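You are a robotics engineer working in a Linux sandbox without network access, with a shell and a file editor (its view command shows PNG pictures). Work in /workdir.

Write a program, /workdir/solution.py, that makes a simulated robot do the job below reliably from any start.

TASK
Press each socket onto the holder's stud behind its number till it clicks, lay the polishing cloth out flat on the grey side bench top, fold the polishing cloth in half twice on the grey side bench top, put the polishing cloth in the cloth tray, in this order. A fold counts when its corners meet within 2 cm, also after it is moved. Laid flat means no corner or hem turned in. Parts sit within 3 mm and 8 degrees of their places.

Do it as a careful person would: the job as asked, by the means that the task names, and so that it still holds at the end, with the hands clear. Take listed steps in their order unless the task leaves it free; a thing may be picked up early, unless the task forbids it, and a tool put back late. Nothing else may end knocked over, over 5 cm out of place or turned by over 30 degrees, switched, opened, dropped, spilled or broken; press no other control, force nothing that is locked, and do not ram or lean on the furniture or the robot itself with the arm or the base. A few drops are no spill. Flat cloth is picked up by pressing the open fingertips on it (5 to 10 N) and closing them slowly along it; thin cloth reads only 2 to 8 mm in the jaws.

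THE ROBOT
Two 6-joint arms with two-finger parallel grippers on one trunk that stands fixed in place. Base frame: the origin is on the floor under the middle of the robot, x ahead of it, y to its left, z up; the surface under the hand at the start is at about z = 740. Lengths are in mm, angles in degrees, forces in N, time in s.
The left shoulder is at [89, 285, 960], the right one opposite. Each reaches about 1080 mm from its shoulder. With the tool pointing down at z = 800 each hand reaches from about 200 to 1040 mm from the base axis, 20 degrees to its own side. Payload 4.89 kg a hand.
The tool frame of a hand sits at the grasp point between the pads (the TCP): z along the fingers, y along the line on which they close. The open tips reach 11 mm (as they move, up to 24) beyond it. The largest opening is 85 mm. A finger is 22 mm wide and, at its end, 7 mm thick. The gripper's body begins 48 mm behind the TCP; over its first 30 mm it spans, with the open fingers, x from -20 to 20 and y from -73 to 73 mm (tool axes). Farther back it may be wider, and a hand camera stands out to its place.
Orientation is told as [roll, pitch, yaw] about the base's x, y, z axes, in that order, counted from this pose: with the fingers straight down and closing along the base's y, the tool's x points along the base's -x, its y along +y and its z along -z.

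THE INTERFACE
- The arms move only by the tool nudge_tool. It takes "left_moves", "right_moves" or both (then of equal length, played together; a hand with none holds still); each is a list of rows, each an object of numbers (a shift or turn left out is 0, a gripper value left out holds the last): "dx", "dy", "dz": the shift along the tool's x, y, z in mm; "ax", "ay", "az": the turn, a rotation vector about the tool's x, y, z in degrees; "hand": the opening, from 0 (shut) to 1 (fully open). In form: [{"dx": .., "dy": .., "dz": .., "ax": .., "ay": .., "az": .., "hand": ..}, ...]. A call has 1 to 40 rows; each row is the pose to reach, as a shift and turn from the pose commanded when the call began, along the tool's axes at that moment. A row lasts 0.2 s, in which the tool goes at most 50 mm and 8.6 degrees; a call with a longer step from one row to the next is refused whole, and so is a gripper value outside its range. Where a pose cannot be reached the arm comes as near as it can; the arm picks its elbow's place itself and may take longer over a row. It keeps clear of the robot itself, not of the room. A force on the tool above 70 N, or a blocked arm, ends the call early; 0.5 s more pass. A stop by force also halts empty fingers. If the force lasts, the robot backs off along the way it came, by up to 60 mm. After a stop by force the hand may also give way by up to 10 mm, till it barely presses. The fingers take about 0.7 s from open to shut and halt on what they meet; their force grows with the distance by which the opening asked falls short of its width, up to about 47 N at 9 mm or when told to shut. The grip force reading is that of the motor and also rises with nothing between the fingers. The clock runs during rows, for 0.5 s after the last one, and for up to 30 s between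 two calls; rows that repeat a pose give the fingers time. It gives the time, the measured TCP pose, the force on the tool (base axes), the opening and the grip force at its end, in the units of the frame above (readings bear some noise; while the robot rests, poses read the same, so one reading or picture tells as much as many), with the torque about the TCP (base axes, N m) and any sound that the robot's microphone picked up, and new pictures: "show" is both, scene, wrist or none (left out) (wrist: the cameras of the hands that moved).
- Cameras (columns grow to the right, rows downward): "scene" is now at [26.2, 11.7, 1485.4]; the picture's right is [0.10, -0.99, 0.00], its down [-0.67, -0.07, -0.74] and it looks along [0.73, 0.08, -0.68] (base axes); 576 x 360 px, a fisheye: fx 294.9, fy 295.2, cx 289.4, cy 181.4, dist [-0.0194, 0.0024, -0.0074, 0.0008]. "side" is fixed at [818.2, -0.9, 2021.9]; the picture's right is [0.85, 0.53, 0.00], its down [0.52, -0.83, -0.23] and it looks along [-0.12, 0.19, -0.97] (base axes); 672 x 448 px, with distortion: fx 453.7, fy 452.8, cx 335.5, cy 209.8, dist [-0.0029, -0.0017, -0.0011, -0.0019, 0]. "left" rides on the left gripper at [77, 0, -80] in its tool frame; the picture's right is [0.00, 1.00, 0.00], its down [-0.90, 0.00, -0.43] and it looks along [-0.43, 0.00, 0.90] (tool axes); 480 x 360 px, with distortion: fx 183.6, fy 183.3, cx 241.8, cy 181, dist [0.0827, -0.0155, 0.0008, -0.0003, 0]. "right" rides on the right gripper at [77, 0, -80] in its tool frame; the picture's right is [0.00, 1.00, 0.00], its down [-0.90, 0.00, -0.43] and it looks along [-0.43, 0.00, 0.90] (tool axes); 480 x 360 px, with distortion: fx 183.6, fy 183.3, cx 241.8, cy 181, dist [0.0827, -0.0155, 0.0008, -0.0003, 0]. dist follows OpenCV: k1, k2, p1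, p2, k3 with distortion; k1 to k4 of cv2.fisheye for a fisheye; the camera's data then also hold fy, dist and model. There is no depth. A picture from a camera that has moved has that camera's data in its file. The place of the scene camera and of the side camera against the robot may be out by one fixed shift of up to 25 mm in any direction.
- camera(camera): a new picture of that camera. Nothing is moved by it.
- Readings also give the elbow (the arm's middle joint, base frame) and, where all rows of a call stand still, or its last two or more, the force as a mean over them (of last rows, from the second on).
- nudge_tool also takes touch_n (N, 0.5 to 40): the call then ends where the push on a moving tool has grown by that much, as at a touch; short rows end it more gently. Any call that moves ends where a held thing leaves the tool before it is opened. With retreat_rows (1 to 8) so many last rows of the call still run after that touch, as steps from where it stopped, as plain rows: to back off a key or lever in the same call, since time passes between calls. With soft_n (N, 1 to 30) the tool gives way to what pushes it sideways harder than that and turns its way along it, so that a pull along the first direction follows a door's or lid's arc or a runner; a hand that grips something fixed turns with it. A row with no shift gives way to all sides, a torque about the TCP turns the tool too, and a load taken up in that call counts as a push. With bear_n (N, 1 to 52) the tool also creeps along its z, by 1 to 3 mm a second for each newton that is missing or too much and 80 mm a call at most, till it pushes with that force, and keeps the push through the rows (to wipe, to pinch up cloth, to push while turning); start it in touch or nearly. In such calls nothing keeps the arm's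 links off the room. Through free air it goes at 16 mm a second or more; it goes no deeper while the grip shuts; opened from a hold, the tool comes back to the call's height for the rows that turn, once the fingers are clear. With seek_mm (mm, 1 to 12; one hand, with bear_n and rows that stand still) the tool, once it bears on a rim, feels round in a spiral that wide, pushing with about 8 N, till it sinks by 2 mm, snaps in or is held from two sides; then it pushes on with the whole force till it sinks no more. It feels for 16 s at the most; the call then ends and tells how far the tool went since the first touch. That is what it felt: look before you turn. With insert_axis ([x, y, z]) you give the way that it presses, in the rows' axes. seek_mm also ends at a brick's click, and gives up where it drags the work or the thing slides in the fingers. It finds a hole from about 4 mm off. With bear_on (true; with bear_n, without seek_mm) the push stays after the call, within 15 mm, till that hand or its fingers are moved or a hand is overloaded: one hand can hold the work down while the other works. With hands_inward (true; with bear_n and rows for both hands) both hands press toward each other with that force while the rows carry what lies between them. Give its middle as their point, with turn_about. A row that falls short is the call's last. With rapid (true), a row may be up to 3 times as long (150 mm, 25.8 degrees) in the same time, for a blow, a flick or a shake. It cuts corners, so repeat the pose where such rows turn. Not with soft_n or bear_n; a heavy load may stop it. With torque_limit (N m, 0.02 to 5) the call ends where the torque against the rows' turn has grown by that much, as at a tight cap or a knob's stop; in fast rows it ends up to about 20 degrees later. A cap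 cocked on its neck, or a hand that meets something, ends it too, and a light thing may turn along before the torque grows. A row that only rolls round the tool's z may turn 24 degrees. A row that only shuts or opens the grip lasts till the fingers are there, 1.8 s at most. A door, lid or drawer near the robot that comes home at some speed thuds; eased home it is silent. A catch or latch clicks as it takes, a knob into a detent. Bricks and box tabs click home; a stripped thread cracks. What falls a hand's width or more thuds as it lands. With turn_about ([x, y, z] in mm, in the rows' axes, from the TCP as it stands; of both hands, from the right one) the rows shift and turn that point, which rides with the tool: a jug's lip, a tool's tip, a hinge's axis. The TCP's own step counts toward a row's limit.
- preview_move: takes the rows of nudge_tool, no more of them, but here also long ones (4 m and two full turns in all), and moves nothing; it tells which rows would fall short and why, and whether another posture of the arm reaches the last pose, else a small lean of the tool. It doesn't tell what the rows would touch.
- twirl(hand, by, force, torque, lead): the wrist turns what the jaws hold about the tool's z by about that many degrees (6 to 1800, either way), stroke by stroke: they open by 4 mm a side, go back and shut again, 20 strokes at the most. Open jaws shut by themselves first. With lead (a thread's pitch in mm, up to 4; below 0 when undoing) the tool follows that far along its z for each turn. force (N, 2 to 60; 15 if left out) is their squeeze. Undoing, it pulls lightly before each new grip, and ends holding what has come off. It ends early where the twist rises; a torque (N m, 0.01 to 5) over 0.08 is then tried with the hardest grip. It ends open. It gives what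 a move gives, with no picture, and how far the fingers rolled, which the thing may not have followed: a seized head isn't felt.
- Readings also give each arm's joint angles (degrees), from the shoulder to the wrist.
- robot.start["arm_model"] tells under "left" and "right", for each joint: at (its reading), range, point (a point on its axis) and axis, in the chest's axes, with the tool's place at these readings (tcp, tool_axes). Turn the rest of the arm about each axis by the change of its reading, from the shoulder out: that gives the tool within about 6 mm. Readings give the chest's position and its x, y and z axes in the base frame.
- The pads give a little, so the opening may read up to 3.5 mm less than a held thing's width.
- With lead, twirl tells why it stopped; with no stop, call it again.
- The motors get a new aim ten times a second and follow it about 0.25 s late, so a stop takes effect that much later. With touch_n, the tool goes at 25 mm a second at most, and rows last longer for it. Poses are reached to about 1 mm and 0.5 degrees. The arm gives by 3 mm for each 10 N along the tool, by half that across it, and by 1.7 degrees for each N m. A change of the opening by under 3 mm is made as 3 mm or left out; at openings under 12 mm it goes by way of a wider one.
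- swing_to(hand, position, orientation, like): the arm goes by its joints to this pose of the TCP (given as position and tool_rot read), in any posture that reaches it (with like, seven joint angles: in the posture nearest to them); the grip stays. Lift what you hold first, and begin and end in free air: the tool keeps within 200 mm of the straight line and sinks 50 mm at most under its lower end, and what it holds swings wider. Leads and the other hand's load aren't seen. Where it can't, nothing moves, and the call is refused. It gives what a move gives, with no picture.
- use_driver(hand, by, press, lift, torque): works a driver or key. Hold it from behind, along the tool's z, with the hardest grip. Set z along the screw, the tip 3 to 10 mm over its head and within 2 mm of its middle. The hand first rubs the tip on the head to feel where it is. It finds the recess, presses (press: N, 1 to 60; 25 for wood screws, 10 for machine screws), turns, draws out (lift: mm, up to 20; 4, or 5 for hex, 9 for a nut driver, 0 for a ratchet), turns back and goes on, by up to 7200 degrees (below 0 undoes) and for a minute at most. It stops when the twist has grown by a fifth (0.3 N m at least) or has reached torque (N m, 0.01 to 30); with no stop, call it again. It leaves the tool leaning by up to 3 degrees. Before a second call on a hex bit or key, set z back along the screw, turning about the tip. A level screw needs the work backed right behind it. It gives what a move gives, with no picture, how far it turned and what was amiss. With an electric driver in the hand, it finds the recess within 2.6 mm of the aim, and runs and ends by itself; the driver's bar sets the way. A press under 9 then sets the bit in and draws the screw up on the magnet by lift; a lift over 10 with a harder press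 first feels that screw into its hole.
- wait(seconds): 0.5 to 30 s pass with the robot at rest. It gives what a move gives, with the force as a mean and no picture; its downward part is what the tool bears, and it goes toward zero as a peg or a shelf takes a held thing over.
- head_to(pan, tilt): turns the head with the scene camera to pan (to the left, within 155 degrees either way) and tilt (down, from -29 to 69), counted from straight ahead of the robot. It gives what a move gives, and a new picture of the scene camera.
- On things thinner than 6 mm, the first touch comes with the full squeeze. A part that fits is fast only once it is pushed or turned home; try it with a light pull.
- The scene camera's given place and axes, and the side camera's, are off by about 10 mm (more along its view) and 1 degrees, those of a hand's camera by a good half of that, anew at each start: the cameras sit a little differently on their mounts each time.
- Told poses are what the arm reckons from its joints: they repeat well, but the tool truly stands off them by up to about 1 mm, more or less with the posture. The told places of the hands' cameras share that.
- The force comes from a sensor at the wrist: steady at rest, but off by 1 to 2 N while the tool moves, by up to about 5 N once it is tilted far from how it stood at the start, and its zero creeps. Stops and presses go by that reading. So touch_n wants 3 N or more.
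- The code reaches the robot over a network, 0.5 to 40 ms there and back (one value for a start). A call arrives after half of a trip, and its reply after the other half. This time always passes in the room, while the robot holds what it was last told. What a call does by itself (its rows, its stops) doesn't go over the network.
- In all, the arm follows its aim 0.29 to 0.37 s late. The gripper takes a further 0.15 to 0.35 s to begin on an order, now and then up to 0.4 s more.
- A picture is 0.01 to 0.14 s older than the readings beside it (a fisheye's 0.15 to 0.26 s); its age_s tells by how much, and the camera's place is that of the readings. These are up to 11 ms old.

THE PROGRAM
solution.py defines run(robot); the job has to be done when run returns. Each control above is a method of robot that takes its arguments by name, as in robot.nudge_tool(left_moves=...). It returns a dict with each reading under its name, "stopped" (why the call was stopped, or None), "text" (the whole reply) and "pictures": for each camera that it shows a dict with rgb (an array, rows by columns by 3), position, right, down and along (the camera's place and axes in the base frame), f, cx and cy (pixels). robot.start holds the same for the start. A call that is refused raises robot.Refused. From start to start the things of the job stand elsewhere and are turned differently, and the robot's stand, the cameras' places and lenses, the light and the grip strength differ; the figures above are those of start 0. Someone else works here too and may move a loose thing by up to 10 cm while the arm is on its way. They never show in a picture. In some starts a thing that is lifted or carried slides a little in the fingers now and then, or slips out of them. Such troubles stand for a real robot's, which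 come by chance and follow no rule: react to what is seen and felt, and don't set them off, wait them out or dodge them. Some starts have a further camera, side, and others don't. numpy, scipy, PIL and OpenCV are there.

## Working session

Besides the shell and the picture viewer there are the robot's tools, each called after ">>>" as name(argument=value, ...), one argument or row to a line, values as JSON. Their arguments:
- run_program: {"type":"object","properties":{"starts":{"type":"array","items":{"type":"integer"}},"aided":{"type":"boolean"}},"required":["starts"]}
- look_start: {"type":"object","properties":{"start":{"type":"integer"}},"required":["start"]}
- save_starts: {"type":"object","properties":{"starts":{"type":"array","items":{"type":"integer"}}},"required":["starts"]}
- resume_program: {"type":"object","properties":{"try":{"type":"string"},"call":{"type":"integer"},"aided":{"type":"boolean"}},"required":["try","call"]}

Start 0 reads:
time: 0.0
left_position: [470.4, 369.6, 1032.7]
left_tool_rot: [0.0, 0.0, 0.0]
left_contact_force: [0.0, -0.1, 0.2]
left_moment: [0.02, 0.0, 0.0]
left_finger_gap: 85.2
left_grasp_force: 0.1
left_joint angles: [-11.9, -11.9, 0.0, 116.9, 105.0, 90.0, -11.9]
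left_elbow: [-24.0, 394.9, 1376.1]
right_position: [597.0, -118.2, 1025.4]
right_tool_rot: [0.0, 0.0, -0.1]
right_contact_force: [-0.1, -0.1, -0.1]
right_moment: [0.02, -0.02, -0.01]
right_finger_gap: 85.2
right_grasp_force: 0.0
right_joint angles: [16.8, 16.7, 0.0, 88.0, 104.7, 90.0, 16.8]
right_elbow: [175.1, -378.0, 1367.0]
chest position: [-0.2, 0.0, 960.0]
chest axes: [[1.0, -0.0004, 0.0], [0.0004, 1.0, 0.0], [0.0, 0.0, 1.0]]
head pan, tilt: [6.0, 42.6]
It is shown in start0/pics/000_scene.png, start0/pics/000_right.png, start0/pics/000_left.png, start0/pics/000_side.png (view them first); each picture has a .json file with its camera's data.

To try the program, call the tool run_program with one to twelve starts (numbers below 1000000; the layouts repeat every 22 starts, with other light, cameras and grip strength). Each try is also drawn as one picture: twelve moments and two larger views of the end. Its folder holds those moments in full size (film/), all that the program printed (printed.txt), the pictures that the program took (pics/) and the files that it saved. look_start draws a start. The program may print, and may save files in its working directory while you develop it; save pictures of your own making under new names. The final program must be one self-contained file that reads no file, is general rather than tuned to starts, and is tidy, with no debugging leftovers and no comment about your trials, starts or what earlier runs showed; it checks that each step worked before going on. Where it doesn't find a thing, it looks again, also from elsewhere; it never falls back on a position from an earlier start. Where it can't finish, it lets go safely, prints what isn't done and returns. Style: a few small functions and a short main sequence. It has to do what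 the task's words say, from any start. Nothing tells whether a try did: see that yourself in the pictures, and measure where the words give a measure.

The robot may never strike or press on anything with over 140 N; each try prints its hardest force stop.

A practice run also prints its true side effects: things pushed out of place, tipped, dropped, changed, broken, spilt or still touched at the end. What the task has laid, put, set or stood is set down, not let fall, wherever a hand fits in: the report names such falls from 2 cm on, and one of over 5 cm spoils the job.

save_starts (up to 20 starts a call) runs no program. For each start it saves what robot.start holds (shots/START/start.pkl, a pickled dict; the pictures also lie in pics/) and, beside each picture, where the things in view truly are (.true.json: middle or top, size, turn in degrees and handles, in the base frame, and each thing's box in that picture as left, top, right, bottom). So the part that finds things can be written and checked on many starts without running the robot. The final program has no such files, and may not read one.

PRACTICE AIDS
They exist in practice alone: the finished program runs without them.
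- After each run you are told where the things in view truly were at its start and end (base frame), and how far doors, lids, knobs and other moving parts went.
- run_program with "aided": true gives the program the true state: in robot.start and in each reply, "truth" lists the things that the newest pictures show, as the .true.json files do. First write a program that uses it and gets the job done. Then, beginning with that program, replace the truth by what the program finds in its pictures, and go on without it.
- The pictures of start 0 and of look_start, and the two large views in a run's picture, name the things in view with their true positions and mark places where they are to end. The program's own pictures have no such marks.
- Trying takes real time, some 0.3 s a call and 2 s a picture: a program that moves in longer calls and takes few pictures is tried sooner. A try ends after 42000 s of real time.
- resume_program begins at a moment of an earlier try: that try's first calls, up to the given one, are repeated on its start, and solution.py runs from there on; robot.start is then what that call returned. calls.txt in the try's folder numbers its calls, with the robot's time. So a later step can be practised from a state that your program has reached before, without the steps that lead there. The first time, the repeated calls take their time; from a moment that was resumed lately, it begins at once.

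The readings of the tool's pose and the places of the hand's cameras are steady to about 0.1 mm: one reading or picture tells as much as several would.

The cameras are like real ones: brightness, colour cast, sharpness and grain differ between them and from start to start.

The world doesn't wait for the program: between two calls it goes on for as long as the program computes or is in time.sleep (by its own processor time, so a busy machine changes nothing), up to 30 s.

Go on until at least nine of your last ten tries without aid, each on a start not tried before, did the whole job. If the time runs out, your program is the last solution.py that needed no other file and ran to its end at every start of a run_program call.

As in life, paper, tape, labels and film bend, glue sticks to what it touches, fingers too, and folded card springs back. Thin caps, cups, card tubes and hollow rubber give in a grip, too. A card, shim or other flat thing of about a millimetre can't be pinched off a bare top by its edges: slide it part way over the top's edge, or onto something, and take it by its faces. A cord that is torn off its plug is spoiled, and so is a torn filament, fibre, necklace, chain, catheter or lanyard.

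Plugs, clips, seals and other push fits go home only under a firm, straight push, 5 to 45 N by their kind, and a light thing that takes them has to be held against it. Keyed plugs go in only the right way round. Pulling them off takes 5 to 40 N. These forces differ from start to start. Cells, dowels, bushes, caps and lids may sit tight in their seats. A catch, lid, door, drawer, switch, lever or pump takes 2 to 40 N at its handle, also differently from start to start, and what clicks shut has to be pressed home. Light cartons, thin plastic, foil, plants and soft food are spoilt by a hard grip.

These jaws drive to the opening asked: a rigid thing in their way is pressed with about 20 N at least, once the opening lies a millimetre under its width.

```bash
cd /workdir; ls -laR . | head -50; cat start0/pics/*.json; nproc; free -g; python3 -c "import cv2, scipy, numpy; print(cv2.__version__, scipy.__version__, numpy.__version__)"; pip list 2>/dev/null
```

```text
.:
total 16
drwxr-xr-x  4 agent agent 4096 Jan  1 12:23 .
drwxr-xr-x 22 root  root  4096 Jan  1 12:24 ..
drwxr-xr-x  2 agent agent 4096 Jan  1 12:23 pics
drwxr-xr-x  3 agent agent 4096 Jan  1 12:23 start0

./pics:
total 8
drwxr-xr-x 2 agent agent 4096 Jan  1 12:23 .
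drwxr-xr-x 4 agent agent 4096 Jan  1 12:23 ..

./start0:
total 12
drwxr-xr-x 3 agent agent 4096 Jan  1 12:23 .
drwxr-xr-x 4 agent agent 4096 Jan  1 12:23 ..
drwxr-xr-x 2 agent agent 4096 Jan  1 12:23 pics

./start0/pics:
total 1144
drwxr-xr-x 2 agent agent   4096 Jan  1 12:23 .
drwxr-xr-x 3 agent agent   4096 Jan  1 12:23 ..
-rw-r--r-- 1 agent agent    271 Jan  1  1970 000_left.json
-rw-r--r-- 1 agent agent 226324 Jan  1  1970 000_left.png
-rw-r--r-- 1 agent agent    272 Jan  1  1970 000_right.json
-rw-r--r-- 1 agent agent 224484 Jan  1  1970 000_right.png
-rw-r--r-- 1 agent agent    271 Jan  1  1970 000_scene.json
-rw-r--r-- 1 agent agent 292968 Jan  1  1970 000_scene.png
-rw-r--r-- 1 agent agent    274 Jan  1  1970 000_side.json
-rw-r--r-- 1 agent agent 394310 Jan  1  1970 000_side.png
{"position": [393.6, 369.3, 1112.3], "right": [0.0004, 1.0, 0.0015], "down": [0.9026, -0.001, 0.4305], "along": [0.4305, 0.0012, -0.9026], "f": 183.6, "cx": 241.8, "cy": 181.0, "fy": 183.3, "dist": [0.0827, -0.0155, 0.0008, -0.0003, 0], "model": "radial", "age_s": 0.034}{"position": [519.9, -118.0, 1105.7], "right": [0.0008, 1.0, 0.0016], "down": [0.9027, -0.0014, 0.4303], "along": [0.4303, 0.001, -0.9027], "f": 183.6, "cx": 241.8, "cy": 181.0, "fy": 183.3, "dist": [0.0827, -0.0155, 0.0008, -0.0003, 0], "model": "radial", "age_s": 0.031}{"position": [26.2, 11.7, 1485.4], "right": [0.1033, -0.9947, 0.0], "down": [-0.6727, -0.0698, -0.7366], "along": [0.7327, 0.0761, -0.6763], "f": 294.9, "cx": 289.4, "cy": 181.4, "fy": 295.2, "dist": [-0.0194, 0.0024, -0.0074, 0.0008], "model": "fisheye", "age_s": 0.155}{"position": [818.2, -0.9, 2021.9], "right": [0.8483, 0.5295, 0.0], "down": [0.5159, -0.8265, -0.2254], "along": [-0.1193, 0.1912, -0.9743], "f": 453.7, "cx": 335.5, "cy": 209.8, "fy": 452.8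, "dist": [-0.0029, -0.0017, -0.0011, -0.0019, 0], "model": "radial", "age_s": 0.08}2
               total        used        free      shared  buff/cache   available
Mem:               3           0           3           0           0           3
Swap:              0           0           0
4.12.0 1.16.1 2.3.5
```

View /workdir/start0/pics/000_scene.png

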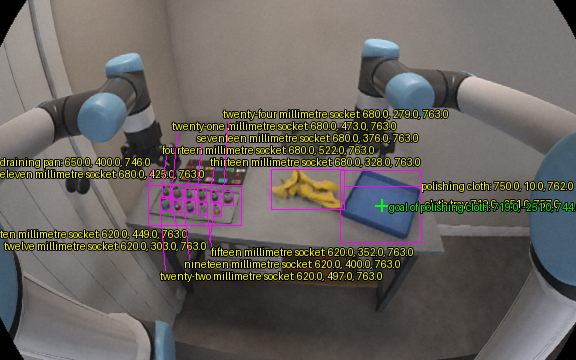

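View /workdir/start0/pics/000_right.png

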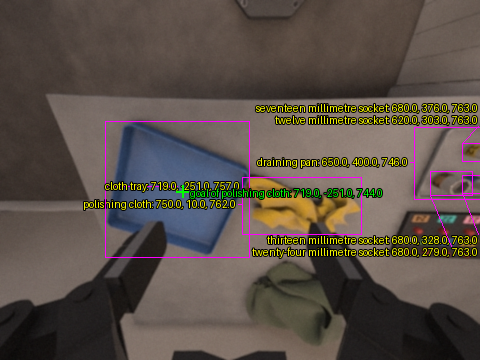

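View /workdir/start0/pics/000_left.png

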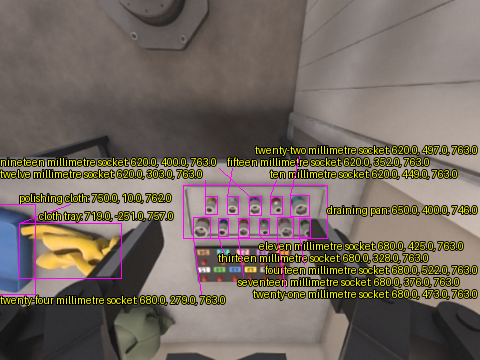

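View /workdir/start0/pics/000_side.png

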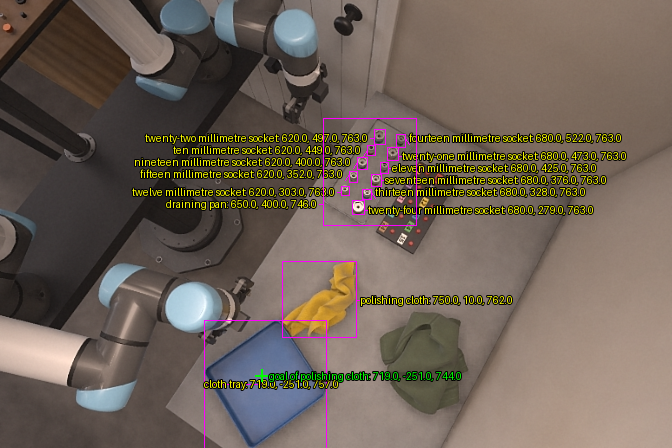

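>>> save_starts(
  starts=[0,1,2,3,4,5,6,7,8,9,10,11,12,13,14,15,16,17,18,19],
)

```text
shots/0: start.pkl, pics/000_scene.true.json, pics/000_right.true.json, pics/000_left.true.json, pics/000_side.true.json
shots/1: start.pkl, pics/000_scene.true.json, pics/000_right.true.json, pics/000_left.true.json, pics/000_side.true.json
shots/2: start.pkl, pics/000_scene.true.json, pics/000_right.true.json, pics/000_left.true.json, pics/000_side.true.json
shots/3: start.pkl, pics/000_scene.true.json, pics/000_right.true.json, pics/000_left.true.json, pics/000_side.true.json
shots/4: start.pkl, pics/000_scene.true.json, pics/000_right.true.json, pics/000_left.true.json, pics/000_side.true.json
shots/5: start.pkl, pics/000_scene.true.json, pics/000_right.true.json, pics/000_left.true.json, pics/000_side.true.json
shots/6: start.pkl, pics/000_scene.true.json, pics/000_right.true.json, pics/000_left.true.json, pics/000_side.true.json
shots/7: start.pkl, pics/000_scene.true.json, pics/000_right.true.json, pics/000_left.true.json, pics/000_side.true.json
shots/8: start.pkl, pics/000_scene.true.json, pics/000_right.true.json, pics/000_left.true.json, pics/000_side.true.json
shots/9: start.pkl, pics/000_scene.true.json, pics/000_right.true.json, pics/000_left.true.json, pics/000_side.true.json
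shots/10: start.pkl, pics/000_scene.true.json, pics/000_right.true.json, pics/000_left.true.json, pics/000_side.true.json
shots/11: start.pkl, pics/000_scene.true.json, pics/000_right.true.json, pics/000_left.true.json, pics/000_side.true.json
shots/12: start.pkl, pics/000_scene.true.json, pics/000_right.true.json, pics/000_left.true.json, pics/000_side.true.json
shots/13: start.pkl, pics/000_scene.true.json, pics/000_right.true.json, pics/000_left.true.json, pics/000_side.true.json
shots/14: start.pkl, pics/000_scene.true.json, pics/000_right.true.json, pics/000_left.true.json, pics/000_side.true.json
shots/15: start.pkl, pics/000_scene.true.json, pics/000_right.true.json, pics/000_left.true.json, pics/000_side.true.json
shots/16: start.pkl, pics/000_scene.true.json, pics/000_right.true.json, pics/000_left.true.json, pics/000_side.true.json
shots/17: start.pkl, pics/000_scene.true.json, pics/000_right.true.json, pics/000_left.true.json, pics/000_side.true.json
shots/18: start.pkl, pics/000_scene.true.json, pics/000_right.true.json, pics/000_left.true.json, pics/000_side.true.json
shots/19: start.pkl, pics/000_scene.true.json, pics/000_right.true.json, pics/000_left.true.json, pics/000_side.true.json
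```

>>> save_starts(
  starts=[20,21,22,23],
)

```text
shots/20: start.pkl, pics/000_scene.true.json, pics/000_right.true.json, pics/000_left.true.json, pics/000_side.true.json
shots/21: start.pkl, pics/000_scene.true.json, pics/000_right.true.json, pics/000_left.true.json, pics/000_side.true.json
shots/22: start.pkl, pics/000_scene.true.json, pics/000_right.true.json, pics/000_left.true.json, pics/000_side.true.json
shots/23: start.pkl, pics/000_scene.true.json, pics/000_right.true.json, pics/000_left.true.json, pics/000_side.true.json
```

```bash
cd /workdir; ls shots/0 shots/0/pics; python3 -c "
import pickle,json
s=pickle.load(open('shots/0/start.pkl','rb'))
for k,v in s.items():
    if k=='pictures':
        for c,p in v.items(): print(c,{a:(b.shape if a=='rgb' else b) for a,b in p.items()})
    else: print(k,repr(v))
"; cat shots/0/pics/000_scene.true.json
```

```text
shots/0:
pics
start.pkl

shots/0/pics:
000_left.json
000_left.png
000_left.true.json
000_right.json
000_right.png
000_right.true.json
000_scene.json
000_scene.png
000_scene.true.json
000_side.json
000_side.png
000_side.true.json
stopped None
text 'time: 0.0\nleft_position: [470.4, 369.6, 1032.7]\nleft_tool_rot: [0.0, 0.0, 0.0]\nleft_contact_force: [0.0, -0.1, 0.2]\nleft_moment: [0.02, 0.0, 0.0]\nleft_finger_gap: 85.2\nleft_grasp_force: 0.1\nleft_joint angles: [-11.9, -11.9, 0.0, 116.9, 105.0, 90.0, -11.9]\nleft_elbow: [-24.0, 394.9, 1376.1]\nright_position: [597.0, -118.2, 1025.4]\nright_tool_rot: [0.0, 0.0, -0.1]\nright_contact_force: [-0.1, -0.1, -0.1]\nright_moment: [0.02, -0.02, -0.01]\nright_finger_gap: 85.2\nright_grasp_force: 0.0\nright_joint angles: [16.8, 16.7, 0.0, 88.0, 104.7, 90.0, 16.8]\nright_elbow: [175.1, -378.0, 1367.0]\nchest position: [-0.2, 0.0, 960.0]\nchest axes: [[1.0, -0.0004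, 0.0], [0.0004, 1.0, 0.0], [0.0, 0.0, 1.0]]\nhead pan, tilt: [6.0, 42.6]'
time 0.0
left_position [470.4, 369.6, 1032.7]
left_tool_rot [0.0, 0.0, 0.0]
left_contact_force [0.0, -0.1, 0.2]
left_moment [0.02, 0.0, 0.0]
left_finger_gap 85.2
left_grasp_force 0.1
left_joint angles [-11.9, -11.9, 0.0, 116.9, 105.0, 90.0, -11.9]
left_elbow [-24.0, 394.9, 1376.1]
right_position [597.0, -118.2, 1025.4]
right_tool_rot [0.0, 0.0, -0.1]
right_contact_force [-0.1, -0.1, -0.1]
right_moment [0.02, -0.02, -0.01]
right_finger_gap 85.2
right_grasp_force 0.0
right_joint angles [16.8, 16.7, 0.0, 88.0, 104.7, 90.0, 16.8]
right_elbow [175.1, -378.0, 1367.0]
chest position [-0.2, 0.0, 960.0]
chest axes [[1.0, -0.0004, 0.0], [0.0004, 1.0, 0.0], [0.0, 0.0, 1.0]]
head pan, tilt [6.0, 42.6]
scene {'position': array([  26.2,   11.7, 1485.4]), 'right': array([ 0.1033, -0.9947,  0.    ]), 'down': array([-0.6727, -0.0698, -0.7366]), 'along': array([ 0.7327,  0.0761, -0.6763]), 'f': 294.9, 'cx': 289.4, 'cy': 181.4, 'fy': 295.2, 'dist': array([-0.0194,  0.0024, -0.0074,  0.0008]), 'model': 'fisheye', 'age_s': 0.155, 'rgb': (360, 576, 3)}
right {'position': array([ 519.9, -118. , 1105.7]), 'right': array([8.0e-04, 1.0e+00, 1.6e-03]), 'down': array([ 0.9027, -0.0014,  0.4303]), 'along': array([ 0.4303,  0.001 , -0.9027]), 'f': 183.6, 'cx': 241.8, 'cy': 181.0, 'fy': 183.3, 'dist': array([ 0.0827, -0.0155,  0.0008, -0.0003,  0.    ]), 'model': 'radial', 'age_s': 0.031, 'rgb': (360, 480, 3)}
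left {'position': array([ 393.6,  369.3, 1112.3]), 'right': array([4.0e-04, 1.0e+00, 1.5e-03]), 'down': array([ 0.9026, -0.001 ,  0.4305]), 'along': array([ 0.4305,  0.0012, -0.9026]), 'f': 183.6, 'cx': 241.8, 'cy': 181.0, 'fy': 183.3, 'dist': array([ 0.0827, -0.0155,  0.0008, -0.0003,  0.    ]), 'model': 'radial', 'age_s': 0.034, 'rgb': (360, 480, 3)}
side {'position': array([ 8.1820e+02, -9.0000e-01,  2.0219e+03]), 'right': array([0.8483, 0.5295, 0.    ]), 'down': array([ 0.5159, -0.8265, -0.2254]), 'along': array([-0.1193,  0.1912, -0.9743]), 'f': 453.7, 'cx': 335.5, 'cy': 209.8, 'fy': 452.8, 'dist': array([-0.0029, -0.0017, -0.0011, -0.0019,  0.    ]), 'model': 'radial', 'age_s': 0.08, 'rgb': (448, 672, 3)}
arm_model {'left': {'at': [-11.93, -11.91, 0.01, 116.88, 104.98, 90.02, -11.93], 'range': [[-170.0, 170.0], [-95.0, 112.0], [0.0, 0.0], [2.0, 164.0], [-66.0, 273.0], [-170.0, 170.0], [-175.0, 175.0]], 'point': [[60.0, 420.0, 0.0], [88.5, 285.0, 0.0], [88.5, 285.0, 0.0], [-24.4, 395.0, 415.9], [346.2, 473.3, 314.6], [372.4, 349.0, 314.6], [470.3, 369.7, 214.6]], 'axis': [[0.0, 0.0, -1.0], [-0.2066, 0.9784, 0.0], [0.0, 0.0, 0.0], [-0.2066, 0.9784, 0.0], [0.2066, -0.9784, 0.0], [0.9784, 0.2066, 0.0003], [-0.0002, -0.0004, 1.0]], 'slides': [False, False, False, False, False, False, False], 'tcp': [470.3, 369.8, 72.6], 'tool_axes': [[-1.0, 0.0001, -0.0002], [0.0001, 1.0, 0.0004], [0.0002, 0.0004, -1.0]]}, 'right': {'at': [16.77, 16.75, 0.0, 87.97, 104.71, 89.96, 16.8], 'range': [[-170.0, 170.0], [-95.0, 112.0], [0.0, 0.0], [2.0, 164.0], [-66.0, 273.0], [-170.0, 170.0], [-175.0, 175.0]], 'point': [[60.0, -420.0, 0.0], [20.2, -287.9, 0.0], [20.2, -287.9, 0.0], [175.2, -378.0, 407.0], [538.2, -268.5, 307.4], [501.6, -146.9, 307.4], [597.3, -118.0, 207.4]], 'axis': [[0.0,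 0.0, 1.0], [-0.2886, 0.9575, 0.0], [0.0, 0.0, 0.0], [-0.2886, 0.9575, 0.0], [0.2886, -0.9575, 0.0], [-0.9575, -0.2886, 0.0001], [-0.0003, 0.0006, -1.0]], 'slides': [False, False, False, False, False, False, False], 'tcp': [597.3, -117.9, 65.4], 'tool_axes': [[-1.0, 0.0005, 0.0003], [0.0005, 1.0, 0.0006], [-0.0003, 0.0006, -1.0]]}}
{"time_s": 0.0, "things": [{"name": "ten millimetre socket", "centre": [620.0, 449.0, 763.0], "size": [22.0, 22.0, 38.0], "yaw": -90.0, "tilt": 0, "foot_top_z": [744.0, 782.0], "box": [173, 200, 181, 212]}, {"name": "eleven millimetre socket", "centre": [680.0, 425.0, 763.0], "size": [22.0, 22.0, 38.0], "yaw": -53.0, "tilt": 0, "foot_top_z": [744.0, 782.0], "box": [185, 188, 194, 199]}, {"name": "twelve millimetre socket", "centre": [620.0, 303.0, 763.0], "size": [22.0, 22.0, 38.0], "yaw": -16.0, "tilt": 0, "foot_top_z": [744.0, 782.0], "box": [213, 203, 221, 216]}, {"name": "thirteen millimetre socket", "centre": [680.0, 328.0, 763.0], "size": [22.0, 22.0, 38.0], "yaw": 21.0, "tilt": 0, "foot_top_z": [744.0, 782.0], "box": [210, 190, 218, 202]}, {"name": "fourteen millimetre socket", "centre": [680.0, 522.0, 763.0], "size": [22.0, 22.0, 38.0], "yaw": 58.0, "tilt": 0, "foot_top_z": [744.0, 782.0], "box": [162, 185, 170, 198]}, {"name": "fifteen millimetre socket", "centre": [620.0, 352.0, 763.0], "size": [22.0, 22.0, 38.0], "yaw": 95.0, "tilt": 0, "foot_top_z": [744.0, 782.0], "box": [198, 202, 207, 215]}, {"name": "seventeen millimetre socket", "centre": [680.0, 376.0, 763.0], "size": [24.0, 24.0, 38.0], "yaw": 132.0, "tilt": 0, "foot_top_z": [744.0, 782.0], "box": [197, 188, 206, 201]}, {"name": "nineteen millimetre socket", "centre": [620.0, 400.0, 763.0], "size": [26.0, 26.0, 38.0], "yaw": 169.0, "tilt": 0, "foot_top_z": [744.0, 782.0], "box":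 [184, 200, 195, 213]}, {"name": "twenty-one millimetre socket", "centre": [680.0, 473.0, 763.0], "size": [29.0, 29.0, 38.0], "yaw": -154.0, "tilt": 0, "foot_top_z": [744.0, 782.0], "box": [172, 185, 182, 199]}, {"name": "twenty-two millimetre socket", "centre": [620.0, 497.0, 763.0], "size": [30.0, 30.0, 38.0], "yaw": -117.0, "tilt": 0, "foot_top_z": [744.0, 782.0], "box": [160, 196, 171, 211]}, {"name": "twenty-four millimetre socket", "centre": [680.0, 279.0, 763.0], "size": [32.0, 32.0, 38.0], "yaw": -80.0, "tilt": 0, "foot_top_z": [744.0, 782.0], "box": [223, 191, 233, 205]}, {"name": "polishing cloth", "centre": [750.0, 10.0, 762.0], "corners": [[715.0, -121.0, 741.0], [759.0, 138.0, 741.0], [751.0, 143.0, 754.0], [671.0, -103.0, 766.0]], "top_z": 817.0, "own_corners": [[759.0, 138.0, 741.0], [739.0, 18.0, 741.0], [696.0, -113.0, 747.0], [755.0, -94.0, 783.0]], "lies_open": 0.19, "box": [271, 169, 344, 209]}, {"name": "grey side bench top", "top": [863.0, 95.0, 740.0], "size": [1080.0, 655.0], "yaw": -90.0}, {"name": "cloth tray inside", "top": [719.0, -251.0, 744.0], "size": [225.0, 225.0], "yaw": -113.0}, {"name": "cloth tray", "centre": [719.0, -251.0, 757.0], "size": [235.0, 235.0, 35.0], "yaw": -113.0, "tilt": 0, "foot_top_z": [740.0, 775.0], "box": [340, 170, 421, 242]}, {"name": "draining pan", "centre": [650.0, 400.0, 746.0], "size": [310.0, 140.0, 12.0], "yaw": -90.0, "tilt": 0, "foot_top_z": [740.0, 752.0], "box": [148, 185, 241, 225]}]}
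```

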